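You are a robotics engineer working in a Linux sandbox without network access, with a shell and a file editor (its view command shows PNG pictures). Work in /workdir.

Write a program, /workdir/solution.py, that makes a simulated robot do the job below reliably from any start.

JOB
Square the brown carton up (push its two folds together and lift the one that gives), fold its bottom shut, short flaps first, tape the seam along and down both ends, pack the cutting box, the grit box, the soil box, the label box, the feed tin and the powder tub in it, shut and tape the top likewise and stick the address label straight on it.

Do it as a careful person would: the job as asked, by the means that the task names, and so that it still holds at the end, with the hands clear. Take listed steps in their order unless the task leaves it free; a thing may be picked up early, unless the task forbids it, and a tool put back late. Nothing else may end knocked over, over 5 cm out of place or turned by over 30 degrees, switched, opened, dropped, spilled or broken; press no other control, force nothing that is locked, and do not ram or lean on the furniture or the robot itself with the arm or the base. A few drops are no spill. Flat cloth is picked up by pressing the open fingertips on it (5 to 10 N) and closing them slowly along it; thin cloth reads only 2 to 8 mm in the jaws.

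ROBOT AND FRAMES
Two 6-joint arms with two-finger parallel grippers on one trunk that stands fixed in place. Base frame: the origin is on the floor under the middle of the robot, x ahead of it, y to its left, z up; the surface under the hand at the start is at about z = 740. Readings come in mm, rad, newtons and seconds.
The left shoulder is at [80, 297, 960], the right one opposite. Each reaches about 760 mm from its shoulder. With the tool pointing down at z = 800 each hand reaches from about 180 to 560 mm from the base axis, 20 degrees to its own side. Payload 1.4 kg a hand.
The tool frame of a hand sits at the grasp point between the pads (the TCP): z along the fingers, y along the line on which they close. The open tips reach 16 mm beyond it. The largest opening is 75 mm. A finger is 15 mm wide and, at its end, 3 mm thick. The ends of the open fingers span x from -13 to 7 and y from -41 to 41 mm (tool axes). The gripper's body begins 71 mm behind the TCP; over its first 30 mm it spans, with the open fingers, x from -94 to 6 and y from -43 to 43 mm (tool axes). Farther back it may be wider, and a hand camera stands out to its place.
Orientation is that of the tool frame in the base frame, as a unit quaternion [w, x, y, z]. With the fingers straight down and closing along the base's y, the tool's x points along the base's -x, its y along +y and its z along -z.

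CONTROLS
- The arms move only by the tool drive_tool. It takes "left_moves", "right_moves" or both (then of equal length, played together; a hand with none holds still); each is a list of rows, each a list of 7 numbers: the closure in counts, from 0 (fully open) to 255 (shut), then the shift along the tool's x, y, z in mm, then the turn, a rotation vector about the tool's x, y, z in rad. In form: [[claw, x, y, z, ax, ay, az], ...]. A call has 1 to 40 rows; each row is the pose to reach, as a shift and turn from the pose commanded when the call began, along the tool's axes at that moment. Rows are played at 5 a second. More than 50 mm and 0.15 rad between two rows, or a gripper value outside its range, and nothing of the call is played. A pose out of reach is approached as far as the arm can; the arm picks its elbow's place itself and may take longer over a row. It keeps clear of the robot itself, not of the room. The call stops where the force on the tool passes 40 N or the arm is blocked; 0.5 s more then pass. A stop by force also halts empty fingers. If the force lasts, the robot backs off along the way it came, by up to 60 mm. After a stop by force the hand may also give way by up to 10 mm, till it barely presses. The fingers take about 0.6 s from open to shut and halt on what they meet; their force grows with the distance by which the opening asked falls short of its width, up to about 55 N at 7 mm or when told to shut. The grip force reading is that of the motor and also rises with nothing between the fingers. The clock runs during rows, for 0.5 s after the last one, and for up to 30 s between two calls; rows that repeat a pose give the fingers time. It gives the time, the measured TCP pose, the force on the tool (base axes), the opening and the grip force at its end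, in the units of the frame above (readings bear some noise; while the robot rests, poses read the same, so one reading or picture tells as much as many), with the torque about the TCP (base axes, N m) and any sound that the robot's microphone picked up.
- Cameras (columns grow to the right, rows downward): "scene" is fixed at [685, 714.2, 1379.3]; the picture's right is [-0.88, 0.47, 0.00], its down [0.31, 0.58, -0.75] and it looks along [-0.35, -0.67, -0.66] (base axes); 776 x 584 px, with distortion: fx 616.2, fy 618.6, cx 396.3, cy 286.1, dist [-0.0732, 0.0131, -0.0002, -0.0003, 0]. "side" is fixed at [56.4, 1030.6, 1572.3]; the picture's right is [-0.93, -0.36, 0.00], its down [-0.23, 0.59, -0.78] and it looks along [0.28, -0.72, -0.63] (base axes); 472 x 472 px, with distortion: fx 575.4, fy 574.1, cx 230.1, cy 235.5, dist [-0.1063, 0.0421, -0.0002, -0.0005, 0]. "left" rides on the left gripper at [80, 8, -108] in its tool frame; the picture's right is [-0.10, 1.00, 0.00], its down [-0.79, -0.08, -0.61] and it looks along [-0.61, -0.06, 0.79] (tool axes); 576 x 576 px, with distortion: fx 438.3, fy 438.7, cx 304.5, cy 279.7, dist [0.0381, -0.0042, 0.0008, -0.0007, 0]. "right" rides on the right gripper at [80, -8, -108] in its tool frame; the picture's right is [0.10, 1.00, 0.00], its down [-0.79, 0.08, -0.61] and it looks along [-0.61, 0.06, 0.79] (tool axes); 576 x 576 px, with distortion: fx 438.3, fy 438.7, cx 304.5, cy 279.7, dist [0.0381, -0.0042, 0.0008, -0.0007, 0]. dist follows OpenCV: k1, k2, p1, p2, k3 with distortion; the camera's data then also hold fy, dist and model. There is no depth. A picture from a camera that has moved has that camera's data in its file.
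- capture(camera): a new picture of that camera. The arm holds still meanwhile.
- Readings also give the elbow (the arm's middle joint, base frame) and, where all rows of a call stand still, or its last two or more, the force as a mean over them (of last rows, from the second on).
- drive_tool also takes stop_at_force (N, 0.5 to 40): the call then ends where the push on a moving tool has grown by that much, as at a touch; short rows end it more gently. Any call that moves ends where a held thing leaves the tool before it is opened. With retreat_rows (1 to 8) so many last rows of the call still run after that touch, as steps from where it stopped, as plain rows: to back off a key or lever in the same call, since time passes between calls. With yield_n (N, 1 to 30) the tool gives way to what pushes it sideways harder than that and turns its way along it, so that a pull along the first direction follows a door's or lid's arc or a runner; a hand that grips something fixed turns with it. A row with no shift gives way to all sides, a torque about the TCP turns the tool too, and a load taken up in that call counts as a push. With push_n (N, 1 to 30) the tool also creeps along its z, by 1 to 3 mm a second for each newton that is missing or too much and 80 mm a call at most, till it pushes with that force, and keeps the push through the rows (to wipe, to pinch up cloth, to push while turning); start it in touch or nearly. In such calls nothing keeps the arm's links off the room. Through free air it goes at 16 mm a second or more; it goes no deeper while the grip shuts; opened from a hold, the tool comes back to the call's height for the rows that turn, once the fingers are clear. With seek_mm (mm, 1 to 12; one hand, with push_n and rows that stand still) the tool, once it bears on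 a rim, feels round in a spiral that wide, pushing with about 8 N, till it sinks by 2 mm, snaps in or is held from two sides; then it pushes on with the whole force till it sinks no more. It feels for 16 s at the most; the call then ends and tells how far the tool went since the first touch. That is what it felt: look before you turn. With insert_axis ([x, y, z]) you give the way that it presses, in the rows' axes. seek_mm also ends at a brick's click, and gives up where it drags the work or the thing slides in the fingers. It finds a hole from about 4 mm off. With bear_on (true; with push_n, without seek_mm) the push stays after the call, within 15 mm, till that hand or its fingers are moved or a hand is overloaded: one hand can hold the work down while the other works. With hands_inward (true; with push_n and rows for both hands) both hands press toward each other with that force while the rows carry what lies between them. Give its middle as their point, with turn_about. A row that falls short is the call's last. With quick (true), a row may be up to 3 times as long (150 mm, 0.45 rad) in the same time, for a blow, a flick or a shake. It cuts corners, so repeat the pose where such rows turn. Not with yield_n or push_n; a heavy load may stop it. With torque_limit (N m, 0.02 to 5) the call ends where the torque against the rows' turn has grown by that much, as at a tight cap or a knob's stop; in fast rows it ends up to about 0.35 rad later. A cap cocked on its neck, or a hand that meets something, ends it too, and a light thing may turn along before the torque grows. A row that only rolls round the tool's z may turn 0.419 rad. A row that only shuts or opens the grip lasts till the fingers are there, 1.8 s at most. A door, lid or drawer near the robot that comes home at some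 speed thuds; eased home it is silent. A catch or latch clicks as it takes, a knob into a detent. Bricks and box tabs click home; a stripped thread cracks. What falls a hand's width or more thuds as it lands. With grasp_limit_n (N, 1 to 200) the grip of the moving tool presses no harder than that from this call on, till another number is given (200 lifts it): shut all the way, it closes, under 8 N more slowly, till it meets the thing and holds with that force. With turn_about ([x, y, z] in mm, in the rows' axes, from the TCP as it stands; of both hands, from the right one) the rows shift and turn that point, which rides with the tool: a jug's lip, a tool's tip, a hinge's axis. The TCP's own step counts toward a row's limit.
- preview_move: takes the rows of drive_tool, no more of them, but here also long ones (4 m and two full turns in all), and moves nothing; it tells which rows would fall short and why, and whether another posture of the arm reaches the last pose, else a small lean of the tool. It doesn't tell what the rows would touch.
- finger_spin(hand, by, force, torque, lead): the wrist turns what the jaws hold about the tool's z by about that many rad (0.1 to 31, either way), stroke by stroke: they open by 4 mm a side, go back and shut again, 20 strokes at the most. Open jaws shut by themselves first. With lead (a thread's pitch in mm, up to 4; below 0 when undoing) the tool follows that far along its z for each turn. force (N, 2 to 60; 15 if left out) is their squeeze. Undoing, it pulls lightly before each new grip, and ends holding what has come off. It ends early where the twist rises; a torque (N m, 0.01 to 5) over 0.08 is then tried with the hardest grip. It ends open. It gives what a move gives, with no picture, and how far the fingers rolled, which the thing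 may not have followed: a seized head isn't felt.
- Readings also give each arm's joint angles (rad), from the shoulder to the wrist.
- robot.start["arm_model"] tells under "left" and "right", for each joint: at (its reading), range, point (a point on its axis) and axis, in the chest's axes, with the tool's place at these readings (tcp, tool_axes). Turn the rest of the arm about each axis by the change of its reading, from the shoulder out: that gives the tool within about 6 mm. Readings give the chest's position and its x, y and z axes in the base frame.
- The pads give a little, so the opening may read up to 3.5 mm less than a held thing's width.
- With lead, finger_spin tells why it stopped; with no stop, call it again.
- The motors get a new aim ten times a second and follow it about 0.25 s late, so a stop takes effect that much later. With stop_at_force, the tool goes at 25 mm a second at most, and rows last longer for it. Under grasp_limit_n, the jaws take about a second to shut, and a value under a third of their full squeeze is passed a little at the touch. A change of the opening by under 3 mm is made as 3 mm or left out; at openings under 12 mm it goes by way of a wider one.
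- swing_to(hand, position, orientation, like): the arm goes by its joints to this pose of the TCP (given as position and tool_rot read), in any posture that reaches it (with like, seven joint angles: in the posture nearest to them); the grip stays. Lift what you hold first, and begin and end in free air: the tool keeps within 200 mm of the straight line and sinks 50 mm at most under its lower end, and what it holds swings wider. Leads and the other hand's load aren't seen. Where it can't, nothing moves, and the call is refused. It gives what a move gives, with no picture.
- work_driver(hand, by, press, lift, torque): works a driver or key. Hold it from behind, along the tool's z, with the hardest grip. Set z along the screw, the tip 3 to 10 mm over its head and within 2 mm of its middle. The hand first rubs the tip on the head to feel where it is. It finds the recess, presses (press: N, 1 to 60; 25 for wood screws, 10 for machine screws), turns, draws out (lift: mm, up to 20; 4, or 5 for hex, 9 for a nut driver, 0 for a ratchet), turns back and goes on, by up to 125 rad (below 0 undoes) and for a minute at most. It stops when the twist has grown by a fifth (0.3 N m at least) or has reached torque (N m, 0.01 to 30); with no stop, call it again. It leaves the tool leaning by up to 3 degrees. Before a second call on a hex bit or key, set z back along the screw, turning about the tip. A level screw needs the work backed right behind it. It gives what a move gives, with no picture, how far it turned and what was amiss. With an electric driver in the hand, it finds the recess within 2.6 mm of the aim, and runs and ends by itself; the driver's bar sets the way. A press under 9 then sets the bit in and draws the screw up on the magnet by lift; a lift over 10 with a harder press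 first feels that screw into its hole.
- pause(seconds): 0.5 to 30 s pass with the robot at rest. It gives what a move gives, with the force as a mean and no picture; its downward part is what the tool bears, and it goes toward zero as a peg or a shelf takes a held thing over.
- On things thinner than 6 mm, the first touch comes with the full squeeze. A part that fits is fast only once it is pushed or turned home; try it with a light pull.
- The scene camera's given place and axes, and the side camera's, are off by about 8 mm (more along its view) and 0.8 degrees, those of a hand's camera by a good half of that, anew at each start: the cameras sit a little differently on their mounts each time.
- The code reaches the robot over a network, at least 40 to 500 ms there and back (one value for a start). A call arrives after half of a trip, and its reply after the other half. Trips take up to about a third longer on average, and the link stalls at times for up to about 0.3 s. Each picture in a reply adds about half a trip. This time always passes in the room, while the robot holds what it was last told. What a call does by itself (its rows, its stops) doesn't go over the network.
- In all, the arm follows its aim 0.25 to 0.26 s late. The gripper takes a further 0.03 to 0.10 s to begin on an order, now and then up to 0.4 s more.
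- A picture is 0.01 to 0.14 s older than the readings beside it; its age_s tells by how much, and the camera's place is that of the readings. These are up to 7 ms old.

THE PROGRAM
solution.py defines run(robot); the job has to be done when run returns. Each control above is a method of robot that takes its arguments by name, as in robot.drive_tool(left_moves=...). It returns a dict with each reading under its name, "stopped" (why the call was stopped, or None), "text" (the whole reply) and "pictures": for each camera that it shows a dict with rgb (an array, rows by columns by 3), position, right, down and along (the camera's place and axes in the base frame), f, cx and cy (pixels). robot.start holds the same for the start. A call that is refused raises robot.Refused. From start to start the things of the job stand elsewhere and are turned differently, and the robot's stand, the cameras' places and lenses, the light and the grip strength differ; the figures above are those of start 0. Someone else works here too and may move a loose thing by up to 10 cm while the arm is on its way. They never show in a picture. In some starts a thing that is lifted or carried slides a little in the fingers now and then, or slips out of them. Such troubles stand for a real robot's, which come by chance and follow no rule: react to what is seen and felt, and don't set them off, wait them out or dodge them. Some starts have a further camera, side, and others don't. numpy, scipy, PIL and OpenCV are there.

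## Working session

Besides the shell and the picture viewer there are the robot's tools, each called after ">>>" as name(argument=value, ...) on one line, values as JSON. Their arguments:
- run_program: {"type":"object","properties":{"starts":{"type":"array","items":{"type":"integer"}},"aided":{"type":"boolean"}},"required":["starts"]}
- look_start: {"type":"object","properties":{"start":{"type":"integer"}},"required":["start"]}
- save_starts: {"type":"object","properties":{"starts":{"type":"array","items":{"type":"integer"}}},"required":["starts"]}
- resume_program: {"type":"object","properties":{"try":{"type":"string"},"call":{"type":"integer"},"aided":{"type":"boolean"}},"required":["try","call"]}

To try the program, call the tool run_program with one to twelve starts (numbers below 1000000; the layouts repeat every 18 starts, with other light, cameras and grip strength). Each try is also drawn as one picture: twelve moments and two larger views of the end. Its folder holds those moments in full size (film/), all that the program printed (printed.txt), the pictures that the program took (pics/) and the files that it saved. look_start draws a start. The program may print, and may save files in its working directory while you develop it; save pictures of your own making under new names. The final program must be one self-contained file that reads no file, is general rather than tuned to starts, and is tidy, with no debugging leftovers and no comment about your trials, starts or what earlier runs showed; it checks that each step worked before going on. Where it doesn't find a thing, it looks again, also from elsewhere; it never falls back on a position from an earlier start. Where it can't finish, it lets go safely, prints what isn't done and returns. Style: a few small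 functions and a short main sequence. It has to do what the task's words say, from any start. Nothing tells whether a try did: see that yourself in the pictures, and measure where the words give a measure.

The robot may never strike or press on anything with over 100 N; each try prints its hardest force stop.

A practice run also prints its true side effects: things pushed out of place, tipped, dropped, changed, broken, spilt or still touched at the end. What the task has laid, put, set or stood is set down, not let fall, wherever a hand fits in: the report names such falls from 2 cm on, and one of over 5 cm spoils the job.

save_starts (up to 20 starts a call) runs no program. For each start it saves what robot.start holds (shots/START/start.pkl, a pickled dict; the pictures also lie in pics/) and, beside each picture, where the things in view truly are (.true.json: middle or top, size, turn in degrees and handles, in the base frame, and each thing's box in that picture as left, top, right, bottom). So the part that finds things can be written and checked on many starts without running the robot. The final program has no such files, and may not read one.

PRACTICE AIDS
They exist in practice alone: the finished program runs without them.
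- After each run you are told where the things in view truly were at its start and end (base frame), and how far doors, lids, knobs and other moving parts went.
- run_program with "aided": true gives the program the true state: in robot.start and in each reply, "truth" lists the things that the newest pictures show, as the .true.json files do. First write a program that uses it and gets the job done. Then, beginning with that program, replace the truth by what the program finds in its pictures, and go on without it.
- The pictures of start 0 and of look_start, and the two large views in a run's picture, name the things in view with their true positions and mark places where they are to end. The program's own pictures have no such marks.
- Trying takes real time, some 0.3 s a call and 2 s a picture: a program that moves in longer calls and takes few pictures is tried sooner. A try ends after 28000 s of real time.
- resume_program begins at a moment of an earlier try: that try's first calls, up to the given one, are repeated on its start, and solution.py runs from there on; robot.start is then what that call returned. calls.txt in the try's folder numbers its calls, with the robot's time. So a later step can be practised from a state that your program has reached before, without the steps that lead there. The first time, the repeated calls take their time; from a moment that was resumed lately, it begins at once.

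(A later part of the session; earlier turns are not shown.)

```bash
cd /workdir; cat src/h_shut.py src/i_tape.py src/k_label.py
```

```text
# ---------------------------------------------------------------- folding an end shut

SHANK = A([(x, side * np.interp(d, (0, 16, 36, 51), (3, 6, 9, 15)), 16 - d) for d in range(0, 52, 4) for side in (-1, 1)
           for x in (6, np.interp(d, (0, 16, 36, 51), (-8, -17, -30, -48)))]) - TIP


def flap_stages(arm, carton, ks, k, plan, room, turns=ORIENTATIONS):
    """Stages for a fingertip on flap k while the flaps ks follow a plan of (bend, distance from the crease, force, offset)."""
    stages = []
    for bend, radius, force, offset in plan:
        now = carton.folded({j: bend for j in ks})
        F = now.flap(k)
        place = apply(F, (CARD / 2, offset * np.sign(F[1, 1]), radius))
        out, _, up = np.moveaxis(ori(F).T @ turns @ SHANK.T, 1, 0)
        sunk = np.where(up < FLAP - radius + 4, -out, 0).max(1)
        frames = links(arm.hand, joints(arm.hand, placed(place, turns, TIP))[0])
        creep = 1000 * (torques(frames, place, F[:3, 0]) * torques(frames, place, F[:3, 2])) @ (1 / STIFFNESS + GIVE)
        liking = (np.maximum(0, sunk - 5) / 2) ** 2 + (angle(turns[:, :, 2], -F[:3, 0] - .5 * Z) / 60) ** 2 + (creep / 1.2) ** 2
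        stages.append((place, -(force + .01) * F[:3, 0], room + now.panels(), liking))
    return stages


def close_in(rig, paths, stages):
    """Brings shut fingertips to the start of their paths, last from outside and above."""
    for arm, path in paths.items():
        arm.width, arm.point = 0, TIP
        rig.travel(arm, moved(path[0], 15 * Z - 18 * unit(stages[arm][1][1])), stages[arm][0][2])
    rig.move({arm: path[0] for arm, path in paths.items()}, speed=60)
    rig.settle(*paths, within=2.5, tries=2)


def press_along(rig, paths, stages, steps):
    """Takes the fingertips through these of their stages, pressing harder where one falls behind."""
    extra = dict.fromkeys(paths, 0)
    for i in steps:
        forces = {arm: stages[arm][i][1] + extra[arm] * unit(stages[arm][i][1]) for arm in paths}
        rig.move(at_stage(paths, i), forces, speed=60); watch(rig, i, paths)  # DEV
        for arm in paths:
            lag = (apply(arm.aim, TIP) - apply(arm.T, TIP)) @ unit(forces[arm]) - 5
            extra[arm] = np.clip(extra[arm] + .2 * lag, 0, 9)


def seam_of(carton):
    """The level direction of the seam, toward the left."""
    return unit(carton.T[:3, 0] * (1, 1, 0)) * np.sign(carton.T[1, 0])


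def upper_flaps(carton):
    """The numbers of the upper end's flaps: the short ones left and right, the long ones near and far."""
    end = 0 if carton.T[2, 2] > 0 else 4
    return ([end + k for k in ((0, 2) if carton.T[1, 0] > 0 else (2, 0))],
            [end + k for k in ((3, 1) if carton.T[0, 1] > 0 else (1, 3))])


def fold_short_flaps(rig, carton, room, bend):
    """Both hands press the short flaps in past flat and hold them there until the creases have set."""
    ks = upper_flaps(carton)[0]
    plan = [(carton.flaps[ks].min() - 12, 72, 0, 0), (0, 72, 2, 0), (20, 72, 4, 0), (45, 70, 4, 0), (70, 66, 5, 0), (95, 62, 5, 0)]
    plan = plan[:1] + [p for p in plan[1:] if p[0] > plan[0][0] + 10] + [((95 + bend) / 2, 58, 4, 0), (bend, 54, 3.5, 0)]
    stages = {arm: flap_stages(arm, carton, ks, k, plan, room) for arm, k in zip(rig.arms, ks)}
    paths = {}
    for arm in rig.arms * 2:
        paths[arm] = fingertip_path(rig, arm, stages[arm], partner=paths.get(rig.other(arm)))
        print('  short', np.round(rig.worst, 1), dirs(paths[arm][[0, -1]]))  # DEV
    close_in(rig, paths, stages); snap(rig, 'scene'); brief(rig, 'at flaps')  # DEV
    press_along(rig, paths, stages, range(1, len(plan)))
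    rig.wait(3); brief(rig, 'short held'); true_carton(rig, 'short held')  # DEV
    back = [i for i, p in enumerate(plan[:-1]) if p[0] > 50][::-1]
    rig.move({arm: paths[arm][back] for arm in rig.arms}, {arm: 0 * Z for arm in rig.arms}, speed=80)
    rig.move({arm: moved(arm.aim, 70 * Z) for arm in rig.arms})
    return carton.folded({k: bend - 50 for k in ks})


def bridge(carton):
    """The left hand laid along the far side of the seam, so that it holds both short flaps down."""
    seam = seam_of(carton)
    tip = pos(carton.T) - 74 * seam + 34 * np.cross(seam, Z) + (HEIGHT / 2 - 14) * Z
    return placed(tip, axes(-sin(51) * seam - cos(51) * Z, -Z), (6, 0, 16))


def long_flap_paths(rig, carton, room, bridged):
    """Stages and paths of the right hand on the near flap and of the left, with its jaws level and across the seam, on the far one."""
    (left, right), ks = rig.arms, upper_flaps(carton)[1]
    plan = [(*p, 30) for p in ((-16, 72, 0), (0, 72, 2), (20, 72, 5), (45, 71, 6), (68, 68, 6), (90, 64, 7))]
    turns = level_jaws(times(turn(Z, A([45, 60, 75, 90, 105, 120, 135])), seam_of(carton)), np.arange(-50, 51, 10))
    stages = {left: flap_stages(left, carton, ks, ks[1], plan, room, turns), right: flap_stages(right, carton, ks, ks[0], plan, room)}
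    paths = {left: fingertip_path(rig, left, stages[left], 3, None, turns)}
    beside = [bridge(carton)] * 4 + list(paths[left][4:]) if bridged else paths[left]
    paths[right] = fingertip_path(rig, right, stages[right], partner=beside); print('  long', round(rig.worst, 1), dirs(paths[right][[0, -1]]))  # DEV
    paths[left] = fingertip_path(rig, left, stages[left], 3, paths[right], turns); print('  long', round(rig.worst, 1), dirs(paths[left][[0, -1]]))  # DEV
    return stages, paths


def fold_long_flaps(rig, carton, room):
    """Both hands fold the long flaps; then the left spreads its fingers over the seam and holds them alone."""
    left, right = rig.arms
    bridged = carton.flaps[upper_flaps(carton)[0]].min() < 90
    left.width = right.width = 0
    stages, paths = long_flap_paths(rig, carton, room, bridged)
    if bridged:
        over = bridge(carton)
        close_in(rig, {right: paths[right]}, stages)
        rig.travel(left, moved(over, 70 * Z), room + carton.panels())
        rig.settle(left, within=2, tries=2)
        rig.move({left: over}, {left: -3 * Z}, speed=50); brief(rig, 'bridge'); true_carton(rig, 'bridge')  # DEV
        press_along(rig, {right: paths[right]}, stages, (1, 2, 3))
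        rig.move({left: moved(over, 110 * Z)}, {left: 0 * Z})
        close_in(rig, {left: paths[left]}, stages)
        press_along(rig, {left: paths[left]}, stages, (1, 2, 3))
    else:
        close_in(rig, paths, stages)
        press_along(rig, paths, stages, (1, 2, 3))
    press_along(rig, paths, stages, (4, 5)); true_carton(rig, 'long')  # DEV
    seam = seam_of(carton)
    across = np.cross(seam, Z) * np.sign((pos(left.aim) - pos(right.aim)) @ np.cross(seam, Z))
    rig.move({left: left.aim, right: [right.aim] + [moved(right.aim, -70 * seam)] * 2},
             {left: -10 * Z, right: [-5 * Z, -5 * Z - 3 * seam, -10 * Z]}, speed=60); brief(rig, 'aside'); true_carton(rig, 'aside')  # DEV
    closing = left.aim[:3, 1] * np.sign(left.aim[:3, 1] @ across)
    width = 48 / (closing @ across)
    over = moved(left.aim, -width / 2 * closing)
    rig.move({left: [left.aim, over, over]}, {left: [-4 * Z, -4 * Z - 3 * across, -16 * Z]}, speed=40, widths={left: [0, width, width]}); brief(rig, 'over'); true_carton(rig, 'over')  # DEV
    rig.move({right: [right.aim, moved(right.aim, 30 * Z - 40 * right.aim[:3, 2])]}, {right: 0 * Z})
    return carton.folded({k: 90 for pair in upper_flaps(carton) for k in pair})


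# ---------------------------------------------------------------- the tape gun
# Its frame lies in the roller: x from the handle toward the roller, y toward the roll and the blade, z along the roller.

ROLLER, GUN_WEIGHT = 12., 4.7
GUN_MIDDLE, GUN_BALANCE = A([-141.5, 50.5, 0]), A([-115., 48, 0])
GUN_BALLS = A([(0, 0, z, 13) for z in (-17, 17)] + [(-102 + 28 * cos(a), 58 + 28 * sin(a), 0, 33) for a in range(0, 360, 60)]
              + [(-35, 12, 0, 28), (-230, 33, 0, 18), (-255, 33, 0, 18), (-282, 33, 0, 18)])
TAPING_GRIP = pose((-187, 33, -2), turn(Y, -10) @ axes(-Z, X))
SHIFTING_GRIP = pose((-205, 33, -2), axes(-Z, -X))


def gun_box(gun):
    return box(gun @ pose(GUN_MIDDLE), (307, 125, 58))


def take_gun(rig, gun, grip, room):
    arm, at = rig.right, gun @ grip
    arm.width, arm.point = 60, np.zeros(3)
    rig.travel(arm, moved(at, -55 * at[:3, 2]), room + [gun_box(gun)])
    rig.settle(arm, within=2, tries=2)
    rig.move({arm: at}, speed=70)
    rig.settle(arm, within=1.5, tries=2)
    rig.grip(arm, 0); brief(rig, 'gun gripped', arm)  # DEV
    arm.load = list(np.c_[apply(inv(grip), GUN_BALLS[:, :3]), GUN_BALLS[:, 3]])
    arm.weight, arm.centre = GUN_WEIGHT, apply(inv(grip), GUN_BALANCE)
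    rig.move({arm: moved(at, 25 * Z)}, speed=60); brief(rig, 'gun lifted', arm)  # DEV


def leave_gun(rig, gun, grip, room):
    arm, at = rig.right, gun @ grip
    arm.point = np.zeros(3)
    rig.travel(arm, moved(at, 25 * Z), room, speed=130)
    rig.move({arm: moved(at, 3 * Z)}, speed=60)
    arm.weight, arm.load = 0, []
    rig.move({arm: moved(at, -Z)}, speed=30, rest=2); brief(rig, 'gun down', arm)  # DEV
    rig.grip(arm, 60)
    rig.move({arm: moved(at, -60 * at[:3, 2])})


def handy_place(rig, gun, room):
    """A place near the gun's own where it lies so that the hand can take it for taping."""
    options = A([placed(apply(gun, GUN_MIDDLE) + (x, y, 0), turn(Z, a) @ ori(gun), GUN_MIDDLE)
                 for x in range(-120, 41, 20) for y in range(-60, 41, 20) for a in range(20, 91, 5)])
    free = (clearance(apply(options[:, None], GUN_BALLS[:, :3]), room, table=False) - GUN_BALLS[:, 3]).min(1)
    cost = (np.maximum(0, 25 - free) / 6) ** 2 + norm(apply(options, GUN_MIDDLE) - apply(gun, GUN_MIDDLE)) / 40 + apart(ori(options), ori(gun)) / 50
    for grip in (TAPING_GRIP, SHIFTING_GRIP):
        cost += rig.strain(rig.right, options @ grip, room, width=60, partner=False, point=np.zeros(3))
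    print('  handy', cost.min().round(1), apply(options[cost.argmin()], GUN_MIDDLE) - apply(gun, GUN_MIDDLE), heading(options[cost.argmin(), :3, 0]).round())  # DEV
    return options[cost.argmin()]


def shift_gun(rig, gun, place, room):
    take_gun(rig, gun, SHIFTING_GRIP, room)
    leave_gun(rig, place, SHIFTING_GRIP, room)
    return place


END, TOP, PRESS = LENGTH / 2 + CARD + ROLLER, HEIGHT / 2 + CARD / 2, 6.


def roller_path(carton, plan):
    """Hand poses and forces for a plan of (roller's place along the seam, its height over the top, gun's slope, press along, press down)."""
    way, (run, rise, slope, along, down) = seam_of(carton), A(plan, float).T[..., None]
    places = pos(carton.T) + run * way + (TOP + ROLLER + rise) * Z
    return pose(places, axes(np.cross(Z, way), -cos(slope) * way - sin(slope) * Z)) @ TAPING_GRIP, along * way - down * Z


def tape_seam(rig, carton, room):
    """Rolls tape up the right end, along the seam and down the left end, while the left hand steadies the carton."""
    left, right = rig.arms
    way, boxes = seam_of(carton), room + carton.panels()
    far, top = np.cross(way, Z), pos(carton.T) + TOP * Z

    def roll(*plan):
        path, forces = roller_path(carton, plan)
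        for p, T, f in zip(plan, path, forces):
            rig.move({right: T}, {right: f}, speed=45); print(p, heard(rig), end=''); gun_state(rig, true_carton(rig, None, ['side'], keep=False), way)  # DEV

    right.point = apply(inv(TAPING_GRIP), (0, 0, 0))
    slope = min((36, 42, 48), key=lambda b: b / 10 + rig.strain(right, roller_path(carton, [(END, -57, b, 0, 0)])[0], room, partner=False)[0])
    rig.travel(right, roller_path(carton, [(-END - 20, -57, 84, 0, 0)])[0][0], boxes)
    rig.settle(right, within=2, tries=2)
    roll((-END - 2, -57, 84, 0, 0), (-END, -57, 84, PRESS, 0), (-END, -24, 84, PRESS, 0), (-END - 4, -24, 82, 0, 0),
         (-END - 3, 5, 80, 0, 0), (-END + 22, 4, 78, 0, 0), (-END + 22, 0, 78, 0, PRESS), (-40, 0, 65, 0, PRESS))
    snap(rig, 'left'); snap(rig, 'scene')  # DEV
    passing = roller_path(carton, [(-40, 0, 65, 0, 0), (30, 0, slope + 10, 0, 0), (80, 0, slope, 0, 0), (END, 4, slope, 0, 0), (END + 12, -57, slope, 0, 0)])[0]
    stages = [(top + 45 * way + 52 * far, -15 * Z, boxes, pointing(-Z, 35))] * len(passing)
    aside = fingertip_path(rig, left, stages, 1000, passing)[0]; print('  steady', slope, rig.worst, dirs([aside]))  # DEV
    rig.move({left: [left.aim, moved(left.aim, 20 * Z)]}, {left: 0 * Z})
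    left.width = 0
    rig.travel(left, moved(aside, 20 * Z), boxes)
    rig.move({left: [aside, aside]}, {left: [0 * Z, -16 * Z]}, speed=60); brief(rig, 'steady')  # DEV
    roll((30, 0, slope + 10, 0, PRESS), (80, 0, slope, 0, PRESS), (END - 22, 0, slope, 0, PRESS)); snap(rig, 'scene')  # DEV
    save(rig, 'edge', c=carton, room=room, slope=slope)  # DEV
    roll((END - 22, 4, slope, 0, 0), (END + 5, 5, slope, 0, 0), (END + 5, -26, slope, 0, 0), (END, -26, slope, -PRESS, 0),
         (END, -57, slope, -PRESS, 0), (END + 12, -57, slope, 0, 0)); snap(rig, 'scene')  # DEV
    rig.move({left: [left.aim, moved(left.aim, 30 * Z + 60 * far)]}, {left: 0 * Z})
    roll((END + 20, -40, 60, 0, 0), (END + 20, 60, 65, 0, 0))


# ---------------------------------------------------------------- the address label
# Its frame lies in its middle: x from the end that juts out of the feeder along its length, z up.

LABEL, BITE = A([114., 76, 0]), 13.


def label_grip(side, pitch, slant=0):
    """The hand's pose in the label's frame, with one finger over and one under its free end."""
    return placed((BITE - LABEL[0] / 2) * X, turn(Z, slant) @ turn(Y, pitch) @ axes(X, side * Y), TIP)


def laying_path(place):
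    """The hand's poses that let the label's drooping end touch first and then lower the rest."""
    plan = ((10, 60, 14), (9, 38, 14), (2, 22, 22), (0, 9, 30))
    return A([place @ pose((run, 0, rise)) @ label_grip(1, pitch) for run, rise, pitch in plan])


def dab(rig, arm, R, points, stay=False):
    """Presses the fingertips on each of the points."""
    path = placed(np.repeat(points, 3, 0) + np.tile([8, 0, 8], len(points))[:, None] * Z, R, TIP)
    forces = np.tile([0, -7, 0], len(points))[:, None] * Z
    rig.move({arm: path[:len(path) - stay]}, {arm: forces[:len(path) - stay]}, speed=60)


def stick_label(rig, place, carton, room):
    left, right = rig.arms
    path, boxes = laying_path(place), room + carton.panels()
    rig.travel(right, path[0], boxes, speed=120)
    rig.settle(right); brief(rig, 'over', right); seen()  # DEV
    for T in path[1:]:
        rig.move({right: T}, speed=30); rig.settle(right, tries=2); brief(rig, 'lay', right); seen()  # DEV
    spots = apply(place, np.arange(47, -48, -15.6)[:, None] * X)
    turns = level_jaws(place[:3, 1], np.arange(-40, 41, 10))
    left.width, left.point = 38, TIP
    costs = sum(rig.strain(left, placed(p, turns, TIP), boxes, -7 * Z) for p in spots[[0, 3]]) + (angle(turns[:, :, 2], -Z) / 20) ** 2
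    R = turns[costs.argmin()]; print('dab', costs.min(), dirs([R]))  # DEV
    rig.travel(left, placed(spots[0] + 25 * Z, R, TIP), boxes)
    dab(rig, left, R, spots[:4], stay=True); brief(rig, 'dabbed'); seen()  # DEV
    up = moved(path[-1], 3 * Z)
    rig.move({right: up}, widths={right: 8}, rest=3); seen()  # DEV
    for d in (10, 25, 60):
        rig.move({right: moved(up, -d * place[:3, 0] + max(0, d - 25) * Z)}, speed=30); brief(rig, 'out'); seen()  # DEV
    park(rig, right, boxes)
    dab(rig, left, R, spots[3:])
    rig.move({left: moved(left.aim, 50 * Z)})
```

```bash
cd /workdir; cat src/j_pack.py dev/lib.py dev/aid.py; cat solution.py dev/tape.py
```

```text
# ---------------------------------------------------------------- packing

# Size, and place in the carton (away from the robot, along the seam).
GOODS = {'powder tub': ((43, 43, 40), (17, -93)), 'label box': ((90, 34, 24), (-4, 26)), 'feed tin': ((51, 51, 38), (54, -49)),
         'soil box': ((90, 54, 40), (-52, -69)), 'cutting box': ((105, 44, 40), (-57, 34)), 'grit box': ((85, 52, 38), (53, 25))}
BEYOND = A([0, 0, 60.])


def spins(item):
    """The turns that leave an item as it is."""
    return pose(R=turn(Z, np.arange(0, 360, 20 if item.half[0] == item.half[1] else 180)))


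def grips(item):
    """Hand poses in an item's frame, and how ill each suits."""
    length, width, height = item.half
    ways = A(list(itertools.product(np.r_[-56, -48, -42, -36, -30:31:10], np.unique(A([-1, -.5, 0, .5, 1]) * (length - 12) * (length > width)))))
    points = ways[:, 1:] * X + max(height - 12, 5) * Z
    return placed(points, turn(Y, ways[:, 0]) @ DOWN, (-1, 0, 7)), norm(ways / (50, 40)) ** 2


def reach_costs(rig, arm, poses, boxes, width):
    return rig.strain(arm, poses.reshape(-1, 4, 4), boxes, width=width, partner=False, point=BEYOND).reshape(poses.shape[:-2])


def open_for(item):
    return min(75, 2 * item.half[1] + 28)


def table_holds(rig, arm, item, frames, room, rolls=(0,)):
    """For an item at each of the frames and each grip: the best hand pose and its cost."""
    rolls = np.repeat(rolls, len(spins(item)))
    stances = np.resize(spins(item), (len(rolls), 4, 4)) @ placed(5 * Z, turn(X, rolls), 5 * Z)
    poses = (frames[:, None] @ stances)[:, None] @ grips(item)[0][:, None]
    costs = np.maximum(*[reach_costs(rig, arm, moved(poses, lift * Z), room, open_for(item)) for lift in (0, 55)]) + (rolls / 8) ** 2
    return np.take_along_axis(poses, costs.argmin(2)[..., None, None, None], 2)[:, :, 0], costs.min(2)


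def shaft(carton):
    """Thick walls round the inside of the open carton."""
    return [box(carton.wall(k) @ pose((15 - CARD / 2, 0, np.sign(carton.T[2, 2]) * FLAP / 2)), (30, (WIDTH, LENGTH)[k % 2], HEIGHT + FLAP))
            for k in range(4)]


def packing_paths(rig, arm, item, carton, boxes):
    """For each grip the best way down between the flaps to the item's place, and its cost."""
    (across, along), (_, width, height), frame = GOODS[item.name][1], item.half, level_frame(carton)
    side, rolls, (holds, dislike) = np.sign(across), A([0, 9, 18]), grips(item)
    edge = (across - side * width, along, TABLE + 9)
    rests = frame @ placed(A(edge), turn(Y, -side * rolls), (-side * width, 0, -height)) @ pose(R=turn(Z, 90))
    finals = (rests[:, None] @ spins(item)).reshape(-1, 4, 4) @ holds[:, None]
    sides, ends = boxes + shaft(carton)[1::2], shaft(carton)[::2]
    costs = sum(reach_costs(rig, arm, finals, near, 2 * width + 8) for near in (sides, ends)) + np.repeat(rolls / 18, len(spins(item)))
    picks = np.argsort(costs, axis=1)[:, :2]
    finals, costs = np.take_along_axis(finals, picks[..., None, None], 1), np.take_along_axis(costs, picks, 1)
    lifts, shifts, leans = A([(220, 1, 1), (145, 1, .6), (85, 1, .2), (46, 0, 0), (0, 0, 0)]).T[..., None]
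    outward = np.cross(unit(pos(frame) - (60, 300 * arm.side, 0)), Z)
    paths = A([pose(pos(finals)[:, :, None] + lifts * Z + shifts * times(ori(frame), (-.4 * across, shift, 0)),
                    rot(np.radians(lean * leans) * outward) @ ori(finals)[:, :, None]) for shift in (-20, 0, 20) for lean in (0, 25)])
    paths = np.moveaxis(paths, 0, 1).reshape(len(holds), -1, 5, 4, 4)
    costs = np.tile(costs, 6) + reach_costs(rig, arm, paths[:, :, :3], sides + ends, 2 * width + 8).max(2) + np.repeat([0, .3] * 3, 2)
    return paths[np.arange(len(holds)), costs.argmin(1)], costs.min(1) + dislike


def plan_transfer(rig, item, carton, room):
    """An arm, its pose at the item and its path into the carton, or else to a place from where the item can be packed."""
    boxes, options, inward = room + carton.panels(), [], {}
    takes = {arm: table_holds(rig, arm, item, item.T[None], boxes, (0, -9, 9, -17, 17)) for arm in rig.arms}
    for arm, (poses, costs) in takes.items():
        paths, inward[arm] = packing_paths(rig, arm, item, carton, room)
        k = (costs[0] + inward[arm]).argmin()
        options.append(Record(cost=costs[0, k] + inward[arm][k], arm=arm, at=poses[0, k], path=paths[k], packs=True, k=k))
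    if min(o.cost for o in options) > 13:
        spots = A(list(itertools.product(range(230, 531, 50), range(-100, 351, 50), (0,) if len(spins(item)) > 2 else (0, 45, 90, 135))), float)
        frames = pose(spots * (1, 1, 0) + (TABLE + item.half[2]) * Z, turn(Z, spots[:, 2]))
        frames = frames[clearance(pos(frames), boxes, table=False) > item.half[0] + 25]
        frames = frames[np.argsort(norm(pos(frames) - pos(carton.T)))[:400 // len(spins(item)) // 3]]
        puts = {arm: table_holds(rig, arm, item, frames, boxes) for arm in rig.arms}
        onward = np.min([(puts[arm][1] + inward[arm]).min(1) for arm in rig.arms], axis=0)
        for arm, (poses, costs) in takes.items():
            total = costs + puts[arm][1] + onward[:, None] + grips(item)[1] + 6
            i, k = np.unravel_index(total.argmin(), total.shape)
            path = moved(puts[arm][0][i, k], A([[55], [1]]) * Z)
            options.append(Record(cost=total[i, k], arm=arm, at=poses[0, k], path=path, packs=False, k=k))
    return min(options, key=lambda o: o.cost)


def packed_box(item, carton):
    across, along = GOODS[item.name][1]
    return box(level_frame(carton) @ pose((across, along, TABLE + 8 + item.half[2]), turn(Z, 90)), 2 * item.half - 8)


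def easiest(rig, items, boxes):
    """The item that is easiest to take, with a liking for the order of GOODS."""
    def cost(item):
        others = boxes + [other for other in items if other is not item]
        return min((table_holds(rig, arm, item, item.T[None], others, (0, -17, 17))[1][0] + grips(item)[1]).min()
                   for arm in rig.arms) + 2 * list(GOODS).index(item.name)
    return min(items, key=cost)


def ease_down(rig, arm, goal):
    """Lowers what is held; if it lands on a neighbour, feels round for the gap."""
    rig.move({arm: moved(goal, 12 * Z)}, speed=40, rest=1)
    for bearing in range(0, 720, 80):
        height = arm.T[2, 3] - goal[2, 3]
        if height < 19:
            break
        print('   feel', round(height), bearing)  # DEV
        rig.move({arm: moved(goal, (height - 12) * Z + times(turn(Z, bearing), (8 + bearing / 60) * X))}, speed=40, rest=1)
    rig.move({arm: moved(arm.aim, (max(goal[2, 3], arm.T[2, 3] - 19) - arm.aim[2, 3]) * Z)}, speed=40, rest=1)


def transfer(rig, item, plan, boxes):
    """Takes an item and sets it down at the end of the plan's path."""
    arm, (length, width, height) = plan.arm, item.half
    arm.width, arm.point = open_for(item), np.zeros(3)
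    rig.travel(arm, moved(plan.at, 55 * Z), boxes + [item])
    rig.move({arm: moved(plan.at, 28 * Z)}, speed=80)
    rig.settle(arm, within=1.5, tries=2)
    rig.move({arm: plan.at}, speed=50)
    rig.grip(arm, 0, grasp_limit_n=9); brief(rig, 'gripped', arm)  # DEV
    arm.load = [(*apply(inv(plan.at) @ item.T, x * (length - width) * X), np.hypot(width, height)) for x in (-1, 0, 1)]
    rig.move({arm: moved(plan.at, 55 * Z)}, speed=100)
    rig.travel(arm, plan.path[0], boxes, speed=170)
    rig.move({arm: plan.path[:-2]}, speed=90) if plan.packs else None
    rig.move({arm: plan.path[-2]}, speed=60)
    rig.settle(arm, within=2, tries=2); brief(rig, 'above', arm)  # DEV
    ease_down(rig, arm, plan.path[-1]); brief(rig, 'down', arm); snap(rig, 'scene')  # DEV
    arm.load = []
    rig.grip(arm, 2 * width + 8, grasp_limit_n=200)
    rig.move({arm: plan.path[-2::-1]}, speed=90)
import glob,pickle,time,os
for f in sorted(glob.glob('/workdir/src/[a-y]_*.py')): exec(compile(open(f).read(),f,'exec'))
np.set_printoptions(precision=1,suppress=True,linewidth=170)
exec(compile(open('/workdir/dev/aid.py').read(),'aid.py','exec'))
# practice helpers
QUIET=False
Arm.weight,Arm.centre=0.,TIP
_call=Rig.call
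def call(s,name,**k):
    s.n=getattr(s,'n',0)+1; r=_call(s,name,**k); s.last=r
    for t in r.get('truth',[]) if r.get('pictures') else []: s.__dict__.setdefault('truth',{})[t['name'].replace('brown carton ','')]=dict(t,n=s.n)
    if name=='drive_tool':
        extra=[l for l in r['text'].split('\n') if not l.startswith(('left_','right_','chest','clock','stops so far','left joints','right joints')+(('heard',) if getattr(s,'hush',False) else ()))]
        if extra: print('  >',s.n,str(extra)[:170],[(a.felt.round().tolist(),np.degrees(joints(a.hand,a.read)[0]).round().tolist()) for a in s.arms if a.hand+' hand' in str(extra)])
    return r
Rig.call=call
def save(rig,name,**more):
    d={k:v for k,v in vars(rig).items() if k not in('robot','last','shots')}; pickle.dump((d,more),open(f'/workdir/dev/st_{name}.pkl','wb')); print('saved',name,'call',rig.n)
def load(robot,name):
    d,more=pickle.load(open(f'/workdir/dev/st_{name}.pkl','rb')); rig=Rig.__new__(Rig); rig.__dict__.update(d); rig.robot=robot; rig.errors={n:rig.error[k] for n,k in SLOTS.items()}; [setattr(a,'error',rig.errors[a.hand]) for a in rig.arms]; rig.take(robot.start); return rig,Record(**more)
def begin(robot,key=None):
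    if key: robot.start['pictures']={'scene':{'position':[0]},'side':0}
    rig=Rig(robot); rig.truth={t['name'].replace('brown carton ',''):dict(t,n=0) for t in robot.start.get('truth',[])}
    c=key or rig.truth['brown carton']['centre']; rig.error[:]=np.load(f'/workdir/dev/cal_{int(c[0])}_{int(c[1])}.npy'); rig.error[30:]=0
    rig.key=int(round(robot.start['pictures']['scene']['position'][0]*10))
    from_shots=pickle.load(open(f'/workdir/dev/tr_{int(c[0])}_{int(c[1])}.pkl','rb'))
    for k,v in from_shots.items(): rig.truth.setdefault(k,dict(v,n=0))
    for a in rig.arms: a.aim=a.T
    return rig
def truth_of(s):
    import json; t={}
    for f in glob.glob(f'/workdir/shots/{s}/pics/*.true.json'): t.update({x['name'].replace('brown carton ',''):x for x in json.load(open(f))['things']})
    return t
def snap(rig,c):
    p=rig.shoot(c); rig.__dict__.setdefault('shots',[]).append(p); return p
def sheet(ps,cols=4,h=400,name='a',crop=None):
    ims=[]
    for p in ps:
        i=p.rgb[...,::-1]
        if crop and p.name in crop: x0,y0,x1,y1=crop[p.name]; i=i[y0:y1,x0:x1]
        ims.append(cv2.resize(np.ascontiguousarray(i),(i.shape[1]*h//i.shape[0],h),interpolation=cv2.INTER_AREA))
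    rows=[np.hstack(ims[i:i+cols]) for i in range(0,len(ims),cols)]; w=max(r.shape[1] for r in rows)
    os.makedirs('/workdir/pics',exist_ok=True); cv2.imwrite(f'/workdir/pics/{name}.png',np.vstack([np.pad(r,((0,0),(0,w-r.shape[1]),(0,0))) for r in rows]))
def brief(rig,tag='',*arms):
    if QUIET: return
    print(f'{tag} [{rig.n} {rig.clock:.0f}s]',' | '.join(f"{a.hand[0]} {apply(a.T,a.point).round()} e{(apply(a.T,a.point)-apply(a.aim,a.point)).round()} r{apart(ori(a.T),ori(a.aim)):.0f} F{a.felt.round()} w{a.opening:.0f}" for a in arms or rig.arms))
def truth_carton(t,like=None):
    """z toward the bottom end, x along A->D"""
    th=[v['now'] if k!='back wall' else 180-v['now'] for k,v in t.items() if k.endswith('wall')]
    th=np.mean(th) if th else like.corner if like else 2
    c=Carton(pose(),th); P=[];Q=[]
    for k,n in enumerate(('right','back','left','front')):
        key=n+' wall' if n!='front' else 'brown carton'
        if key in t: P.append(pos(c.wall(k))); Q.append(t[key]['centre'])
        for j,e in ((k,'bottom'),(k+4,'top')):
            if f'{n} {e} flap' in t:
                v=t[f'{n} {e} flap']; c.flaps[j]=v['now']; P+=[pos(c.flap(j)),apply(c.flap(j),43*Z)]; Q+=[v['pivot'],v['centre']]
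    P,Q=A(P),A(Q); R=Rotation.align_vectors(Q-Q.mean(0),P-P.mean(0))[0].as_matrix(); c.T=pose(Q.mean(0)-R@P.mean(0),R); return c
def true_carton(rig,tag=None,cams=None,keep=True):
    n=rig.n; cams=rig.fixed if cams is None else cams
    for c in cams: snap(rig,c)
    if not keep: del rig.shots[-len(cams):]
    t={k:v for k,v in rig.truth.items() if v['n']>n or not cams}; c=truth_carton(t)
    for j in range(8):
        k=('right','back','left','front')[j%4]+(' bottom flap',' top flap')[j//4]
        if k not in t and k in rig.truth: c.flaps[j]=rig.truth[k]['now']
    if tag is not None: print(f'{tag} [{rig.n} {rig.clock:.0f}s] at',pos(c.T).round(),'x',(100*c.T[:3,0]).round(),'z',(100*c.T[:3,2]).round(),f'corner {c.corner:.0f}',c.flaps.round())
    return c
def true_boxes(rig,skip=()):
    out=[]
    for k,t in rig.truth.items():
        if k in skip or 'size' not in t or 'centre' not in t or k=='brown carton': continue
        R=turn(Z,float(t['yaw']))
        if k=='label feeder': continue
        if k=='address label': out.append(box(pose(A(t['centre'])-38*Z+R@[0,20,0],R),(106,156,76)))
        elif k=='leaflet': out.append(box(pose(t['centre'],R@turn(X,-28.)),(420,6,300)))
        else: out.append(box(pose(t['centre'],R),t['size']))
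    return out

def begin_survey(robot):
    rig=Rig(robot); rig.truth={t['name'].replace('brown carton ',''):dict(t,n=0) for t in robot.start.get('truth',[])}
    rig.key=int(round(robot.start['pictures']['scene']['position'][0]*10)); shots=survey(rig); c=rig.truth['brown carton']['centre']
    rig.layout=[i for i in range(18) if norm(A(truth_of(i).get('brown carton',{'centre':0})['centre'])-c)<2]; print('key',rig.key,'layout',rig.layout)
    pickle.dump((shots,rig.truth,rig.error),open(f'/workdir/dev/sv_{rig.key}.pkl','wb')); calibrate(rig,shots)
    np.save(f'/workdir/dev/cal_{int(c[0])}_{int(c[1])}.npy',rig.error); pickle.dump(rig.truth,open(f'/workdir/dev/tr_{int(c[0])}_{int(c[1])}.pkl','wb'))
    for a in rig.arms: a.aim=a.T
    return rig
def dirs(p): return [(int(heading(T[:3,2])),int(angle(T[:3,2],-Z)),int(heading(T[:3,0]))) for T in p]
def dummy(name):
    d,more=pickle.load(open(f'/workdir/dev/st_{name}.pkl','rb')); rig=Rig.__new__(Rig); rig.__dict__.update(d); rig.errors={n:rig.error[k] for n,k in SLOTS.items()}; [setattr(a,'error',rig.errors[a.hand]) for a in rig.arms]; return rig,Record(**more)

def true_gun(rig):
    t=rig.truth['green tape gun']; R=turn(Z,float(t['yaw'])); return pose(A(t['centre'])+R@[141.5,-50.5,0],R)

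def true_flat(rig):
    t=rig.truth['brown carton']; across=turn(Z,float(t['yaw']))@X
    return lying(A(t['centre'])*[1,1,0]+(TABLE+CARD)*Z-120*across,across,2.)
def gun_state(rig,t,way):
    r=rig.right; G=r.T@inv(TAPING_GRIP); g=rig.truth['green tape gun']; d=A(g['handles'][0])-g['centre']; e=apply(G,(-230,33,0))-apply(G,GUN_MIDDLE)
    ac=np.cross(way,Z); p=pos(G)-pos(t.T); slope=np.degrees(np.arctan2(-G[2,0],-G[:3,0]@way))
    print(f'    roller s{p@way:.0f} lat{p@ac:.0f} z{p[2]:.0f} slope {slope:.0f} (true {slope+np.degrees(np.arctan2(d[2],d@way)-np.arctan2(e[2],e@way)):.0f}) off',(g['centre']-apply(G,GUN_MIDDLE)).round(),'carton',pos(t.T).round(),t.flaps[[1,3]].round())

def heard(rig): return ' '.join(x[7:] for x in rig.last.get('text','').split('\n') if x.startswith('heard'))+(' STOP '+str(rig.last['stopped']) if rig.last.get('stopped') else '')
def true_item(rig,name):
    t=rig.truth[name]; b=box(pose(t['centre'],turn(Z,float(t['yaw']))),GOODS[name][0]); b.name=name; return b

def watch(rig,i,arms):
    if QUIET: return
    t=true_carton(rig,None,['scene'],keep=False); ks=[k for p in upper_flaps(t) for k in p]
    print('   ',i,t.flaps[ks].round(),pos(t.T)[:2].round(),[(a.hand[0],min((apply(inv(t.flap(k)),apply(a.T,TIP)).round().astype(int).tolist() for k in ks),key=lambda p:abs(p[0])+max(0,abs(p[1])-80)+max(0,p[2]-86)),int(norm(apply(a.T,TIP)-apply(a.aim,TIP))),int(norm(a.force))) for a in arms])

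def looking(rig,arm,target,dist,way,boxes):
    turns=axes(way,X+.01*Y+.02*Z)@turn(Z,np.arange(0,360,15))
    T=pose(target-dist*unit(way),turns)@inv(arm.seat)
    c=rig.strain(arm,T,boxes,point=BEYOND); print('look',c.min())
    return T[c.argmin()]
def true_label(rig):
    t=rig.truth['address label']; return pose(t['centre'],turn(Z,float(t['yaw'])+90))
def dataset(pat="*",k=0,n=1):
    for f in sorted(glob.glob(f"/workdir/dev/set/{pat}.pkl"))[k::n]: yield pickle.load(open(f,'rb'))
import sys; sys.path.insert(0,'/workdir/dev')
def run(robot):
    import contextlib, traceback, os, tape
    with open(f'/workdir/dev/log_{os.getpid()}.txt','a',buffering=1) as f, contextlib.redirect_stdout(f):
        try:
            import exp
            taped=tape.Taped(robot,getattr(exp,'REPLAY',True))
            class Out:
                def write(s,t):
                    if taped.live or '!!' in t: f.write(t)
                def flush(s): pass
            with contextlib.redirect_stdout(Out()): exp.run(taped)
        except Exception: traceback.print_exc(file=f)
"""Records every call; on a resumed try, replays the recorded calls so that the program gets back to that moment."""
import pickle,glob,os,time,cv2,numpy as np
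def pack(r):
    if not isinstance(r,dict) or not r.get('pictures'): return r
    return {**r,'pictures':{k:{**p,'rgb':cv2.imencode('.png',p['rgb'],[cv2.IMWRITE_PNG_COMPRESSION,1])[1]} for k,p in r['pictures'].items()}}
def unpack(r):
    if not isinstance(r,dict) or not r.get('pictures'): return r
    return {**r,'pictures':{k:{**p,'rgb':cv2.imdecode(p['rgb'],1)} for k,p in r['pictures'].items()}}
def read(path):
    out=[]
    with open(path,'rb') as f:
        while True:
            try: out.append(pickle.load(f))
            except Exception: return out
def mark(r): return repr([r.get(k) for k in('clock','left_position','right_position')]) if isinstance(r,dict) else ''
def same(a,b):
    if a.keys()!=b.keys(): return False
    for k in a:
        if k.endswith('moves'):
            if np.shape(a[k])!=np.shape(b[k]) or np.abs(np.array(a[k])-b[k]).max()>.5: return False
    return True
class End(BaseException): pass
class Taped:
    def __init__(s,robot,replay=True,old=None,name=None):
        s.robot=robot; s.Refused=getattr(robot,'Refused',KeyError); s.old=old or []; s.i=0; s.live=not old
        if robot is not None and robot.start.get('clock',0)>0 and replay:
            m=mark(robot.start)
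            for f in sorted(glob.glob('/workdir/dev/tapes/*.idx'),key=os.path.getmtime)[::-1]:
                L=open(f).read().split('\n')
                if m in L: s.old=read(f[:-4]+'.pkl')[:L.index(m)+1]; s.live=False; break
            else: raise RuntimeError('no tape')
        s.start=unpack(s.old[0][2]) if s.old else robot.start
        if robot is not None:
            s.name=time.strftime('%H%M%S')+f"_{int(round(s.start['pictures']['scene']['position'][0]*10)) if 'scene' in s.start.get('pictures',{}) else 0}"
            s.f=open(f'/workdir/dev/tapes/{s.name}.pkl','wb'); s.g=open(f'/workdir/dev/tapes/{s.name}.idx','w'); print('tape',s.name,'replays',max(0,len(s.old)-1))
            for e in s.old or [('start',{},pack(robot.start))]: s.put(e)
    def put(s,e): pickle.dump(e,s.f); s.f.flush(); s.g.write(mark(e[2])+'\n'); s.g.flush()
    def __getattr__(s,name):
        def call(**k):
            s.i+=1
            if s.i<len(s.old):
                n,a,r=s.old[s.i]
                if n!=name: raise RuntimeError(f'replay differs at {s.i}: {n} was, {name} now')
                if not same(a,k): print('!! replay differs at',s.i,flush=True)
                if isinstance(r,str): raise s.Refused(r)
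                s.live=s.i==len(s.old)-1; return unpack(r)
            if s.robot is None: raise End
            try: r=getattr(s.robot,name)(**k)
            except s.Refused as e: s.put((name,k,str(e))); raise
            s.put((name,k,pack(r))); return r
        return call
```

```bash
cd /workdir; cat dev/t13.py; cat dev/plan18.py; cat dev/t12.py; ls dev; ls dev/set; grep -n "set_creases" -r dev/*.py | head; ls tries 2>/dev/null | tail -3; ls
```

```text
from lib import *
from plan18 import draw,show
ims=[]
for d in dataset("*"):
    if ims and d.layout==0: continue
    rig=Record(truth=d.truth); goods=[true_item(rig,n) for n in GOODS]; L=true_label(rig)
    fixed=[find_board(d.points),box(L@pose((14,0,-37.5)),(142,120,75)),gun_box(true_gun(rig))]
    f=true_flat(rig); spot=work_spot(fixed); goal=elbow_room(f,fixed)
    near=min(min(b.T[0,3]-np.abs(b.T[0,:3])@b.half for b in goods+fixed[2:]),min(b.T[0,3]-np.abs(b.T[0,:3])@b.half for b in f.panels())+60); left=max(b.T[1,3]+np.abs(b.T[1,:3])@b.half for b in goods)
    ims.append(draw(goods+fixed,[([box(f.T,(410,10,273))],(0,150,255)),([box(goal.T,(410,10,273))],(0,160,0)),([box(spot@pose(-35*X),(310,270,1)),box(spot,(177,247,1))],(255,0,0)),([box(pose((near+400,left-600,0)),(800,1200,1))],(200,0,200))],f'{d.layout} {pos(goal.T)[:2].round()} {pos(spot)[:2]} {heading(spot[:3,1]):.0f}'))
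show(ims,6)
from lib import *
def layout(i):
    rig=Record(truth=truth_of(i)); return rig,true_boxes(rig)
def true_flat(rig):
    t=rig.truth['brown carton']; across=turn(Z,float(t['yaw']))@X
    return lying(A(t['centre'])*[1,1,0]+(TABLE+CARD)*Z-120*across,across,2.)
def draw(boxes,extra=(),text=''):
    im=np.full((230,330,3),255,np.uint8); px=lambda p:np.int32(np.c_[165-p[:,1]/4,228-p[:,0]/4])
    for x in range(200,900,100): cv2.line(im,(0,228-x//4),(330,228-x//4),(225,)*3)
    for y in range(-600,601,100): cv2.line(im,(165-y//4,0),(165-y//4,230),(225,)*3 if y else (160,)*3)
    for bs,col in [(boxes,(0,0,0)),([PLATFORM],(150,150,150))]+list(extra):
        for b in bs:
            P=apply(b.T,A(list(itertools.product((-1,1),repeat=3)))*b.half); cv2.polylines(im,[cv2.convexHull(px(P))],True,col)
    cv2.putText(im,text,(2,12),0,.4,(0,0,200)); return im
def show(ims,cols=4):
    ims=ims+[ims[0]*0]*(-len(ims)%cols); cv2.imwrite('/workdir/pics/a.png',np.vstack([np.hstack(ims[i:i+cols]) for i in range(0,len(ims),cols)]))
if __name__=='__main__':
    ims=[]
    for i in range(18):
        rig,room=layout(i)
        f=true_flat(rig); ims.append(draw(room,[([box(f.T,(410,10,273))],(0,90,200))],f'{i} {pos(f.T)[:2].round()}'))
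    show(ims)
from lib import *
import sys
for d in dataset("*",int(sys.argv[1]),int(sys.argv[2])):
    rig=Record(truth=d.truth); t0=time.time(); F={}; Tr={}; Q={}
    for n,(size,_) in GOODS.items():
        rnd=size[0]==size[1]
        F[n],Q[n]=fit(d.shots,lambda p:goods_outlines(n,flat_pose(p,TABLE+size[2]/2)),(480,200,0),(320,300,0 if rnd else 90),(1,1,1.5))
        t=d.truth[n]; Tr[n]=A([*t['centre'][:2],np.nan if rnd else t['yaw']])
    F['gun'],Q['gun']=fit(d.shots,lambda p:gun_outlines(flat_pose(p,TABLE+29)),(470,-420,5),(170,170,35),(1,1,.6))
    t=d.truth['green tape gun']; Tr['gun']=A([*t['centre'][:2],t['yaw']])
    F['adr'],Q['adr']=fit(d.shots,lambda p:[outline('white',flat_pose(p,815),LABEL[:2],4)],(680,-260,0),(180,200,40),(1,1,1.2))
    t=d.truth['address label']; Tr['adr']=A([*t['centre'][:2],t['yaw']+90])
    c,Q['car']=fit_carton(d.shots,lying(A([430,90,TABLE+CARD]),-Y,2.),190,35); F['car']=A([*pos(c.T)[:2],heading(c.T[:3,0])])
    c=true_flat(rig); Tr['car']=A([*pos(c.T)[:2],heading(c.T[:3,0])])
    f,t=A(list(F.values())),A(list(Tr.values())); ok=norm(f-t)[:]*0==0; ok=norm((f-t)[:,:2])<40
    M=cv2.estimateAffinePartial2D(t[ok,:2],f[ok,:2],method=cv2.LMEDS)[0]; a=np.degrees(np.arctan2(M[1,0],M[0,0])); sc=np.hypot(M[0,0],M[1,0])
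    e=f[:,:2]-t[:,:2]@M[:,:2].T-M[:,2]; ea=(f[:,2]-t[:,2]-a+90)%180-90
    print(f'{d.layout:2} off',(M@(450,0,1)-(450,0)).round(),f'{a:.1f} {sc:.3f}',' '.join(f"|{n[:3]} {x[0]:.0f} {x[1]:.0f} {y:.1f} q{Q[n]*100:.0f}" for n,x,y in zip(F,e,ea)).replace(' nan',''),round(time.time()-t0))
__pycache__
aid.py
ba.py
bot2.py
cal0.pkl
cal0.pkl.ba
cal_325_-35.npy
cal_325_-85.npy
cal_325_15.npy
cal_340_21.npy
cal_363_-22.npy
cal_407_-55.npy
cal_415_95.npy
cal_425_-35.npy
cal_426_5.npy
cal_427_-56.npy
cal_429_21.npy
cal_433_44.npy
cal_450_-51.npy
cal_450_-80.npy
cal_451_-159.npy
cal_486_-33.npy
cal_525_-135.npy
calib.py
d_calib_old.py
exp.py
fit1.py
fit2.py
fl.py
fr.py
fr2.py
fr_2241.pkl
fr_2356.pkl
fr_2507.pkl
gauge.py
gun.pkl
kin.py
lay.py
lib.py
log_9059.txt
log_9067.txt
log_9073.txt
log_9077.txt
log_9085.txt
log_9095.txt
log_9101.txt
log_9109.txt
log_9118.txt
log_9127.txt
log_9135.txt
mkset.py
o1
o2
old2_g_turn.txt
old_f_square.txt
old_g_turn.txt
plan18.py
rob.py
set
sh.py
shape.pkl
st_a.pkl
st_atlabel.pkl
st_b.pkl
st_c.pkl
st_d.pkl
st_down.pkl
st_e.pkl
st_edge.pkl
st_first.pkl
st_g.pkl
st_h.pkl
st_half.pkl
st_haslabel.pkl
st_held.pkl
st_lie.pkl
st_lie1839.pkl
st_lie7009.pkl
st_lie7086.pkl
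st_long.pkl
st_open.pkl
st_packed.pkl
st_pre.pkl
st_ready.pkl
st_round.pkl
st_short.pkl
st_short2.pkl
st_short3.pkl
st_short4418.pkl
st_short6850.pkl
st_sq.pkl
st_sq4418.pkl
st_sq515.pkl
st_sq6850.pkl
st_stood.pkl
st_stood1839.pkl
st_stood3.pkl
st_stood7009.pkl
st_stood7086.pkl
st_taped.pkl
st_tolabel.pkl
st_topack.pkl
st_toplong.pkl
st_topshort.pkl
survey.py
sv_1175.pkl
sv_1442.pkl
sv_1839.pkl
sv_2009.pkl
sv_2026.pkl
sv_2067.pkl
sv_3896.pkl
sv_4856.pkl
sv_4921.pkl
sv_5470.pkl
sv_5550.pkl
sv_5839.pkl
sv_6170.pkl
sv_6201.pkl
sv_6606.pkl
sv_6850.pkl
sv_6950.pkl
sv_7086.pkl
sv_7615.pkl
t1.py
t10.py
t11.py
t12.py
t13.py
t2.py
t3.py
t4.py
t5.py
t6.py
t7.py
t8.py
t9.py
tape.py
tapes
tcal.py
th0.npy
tr_325_-35.pkl
tr_325_-85.pkl
tr_325_15.pkl
tr_340_21.pkl
tr_363_-22.pkl
tr_407_-55.pkl
tr_415_95.pkl
tr_425_-35.pkl
tr_426_5.pkl
tr_427_-56.pkl
tr_429_21.pkl
tr_433_44.pkl
tr_450_-51.pkl
tr_450_-80.pkl
tr_451_-159.pkl
tr_486_-33.pkl
tr_525_-135.pkl
truecam.py
00_6850.pkl
00_7086.pkl
01_1839.pkl
02_5470.pkl
03_6606.pkl
04_6170.pkl
05_2009.pkl
06_6201.pkl
07_6950.pkl
08_4921.pkl
09_3896.pkl
10_5550.pkl
11_1175.pkl
12_7615.pkl
13_1442.pkl
14_2067.pkl
15_4856.pkl
16_2026.pkl
17_5839.pkl
dev
pics
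runs
shots
solution.py
src
start0
tab.py
```

```bash
cd /workdir/dev; python t12.py 0 6 & python t13.py; wait; ls ../runs | tail -3; du -sh ../runs tapes; df -h /workdir | tail -1
```

```text
 0 off [3. 8.] 0.8 0.996 |pow -0 0 q33 |lab 1 0 -0.4 q51 |fee -0 -0 q31 |soi 0 -1 -0.2 q44 |cut -0 1 0.3 q40 |gri 0 -0 0.1 q38 |gun -1 -3 1.8 q19 |adr -3 2 1.3 q53 |car 0 -0 -0.1 q17 16
 5 off [-14.  -1.] 0.3 0.995 |pow -0 -0 q39 |lab -0 -0 -0.8 q47 |fee -1 -1 q25 |soi -0 -0 -0.3 q40 |cut -0 1 0.2 q53 |gri 1 0 0.7 q40 |gun 0 -0 1.5 q24 |adr -6 4 0.4 q33 |car 1 -0 0.2 q16 15
11 off [-8. -0.] -0.0 0.998 |pow -0 -0 q30 |lab 0 -0 0.1 q51 |fee -1 -1 q34 |soi 0 0 -0.9 q50 |cut -0 1 0.5 q53 |gri 0 0 0.4 q50 |gun -0 -1 1.5 q23 |adr 0 0 0.5 q64 |car 1 0 -0.0 q14 15
17 off [-8.  1.] -0.5 0.996 |pow -0 0 q39 |lab 0 -0 0.3 q56 |fee -0 -0 q41 |soi 0 -0 -0.8 q47 |cut -0 1 -0.3 q39 |gri 0 0 0.0 q54 |gun 2 0 0.2 q20 |adr -2 -1 0.4 q52 |car 1 -0 0.0 q15 15
088_start33
088_start34
088_start35
1.5G	../runs
572M	tapes
/dev/vda        252G  4.6G   77G   6% /
```

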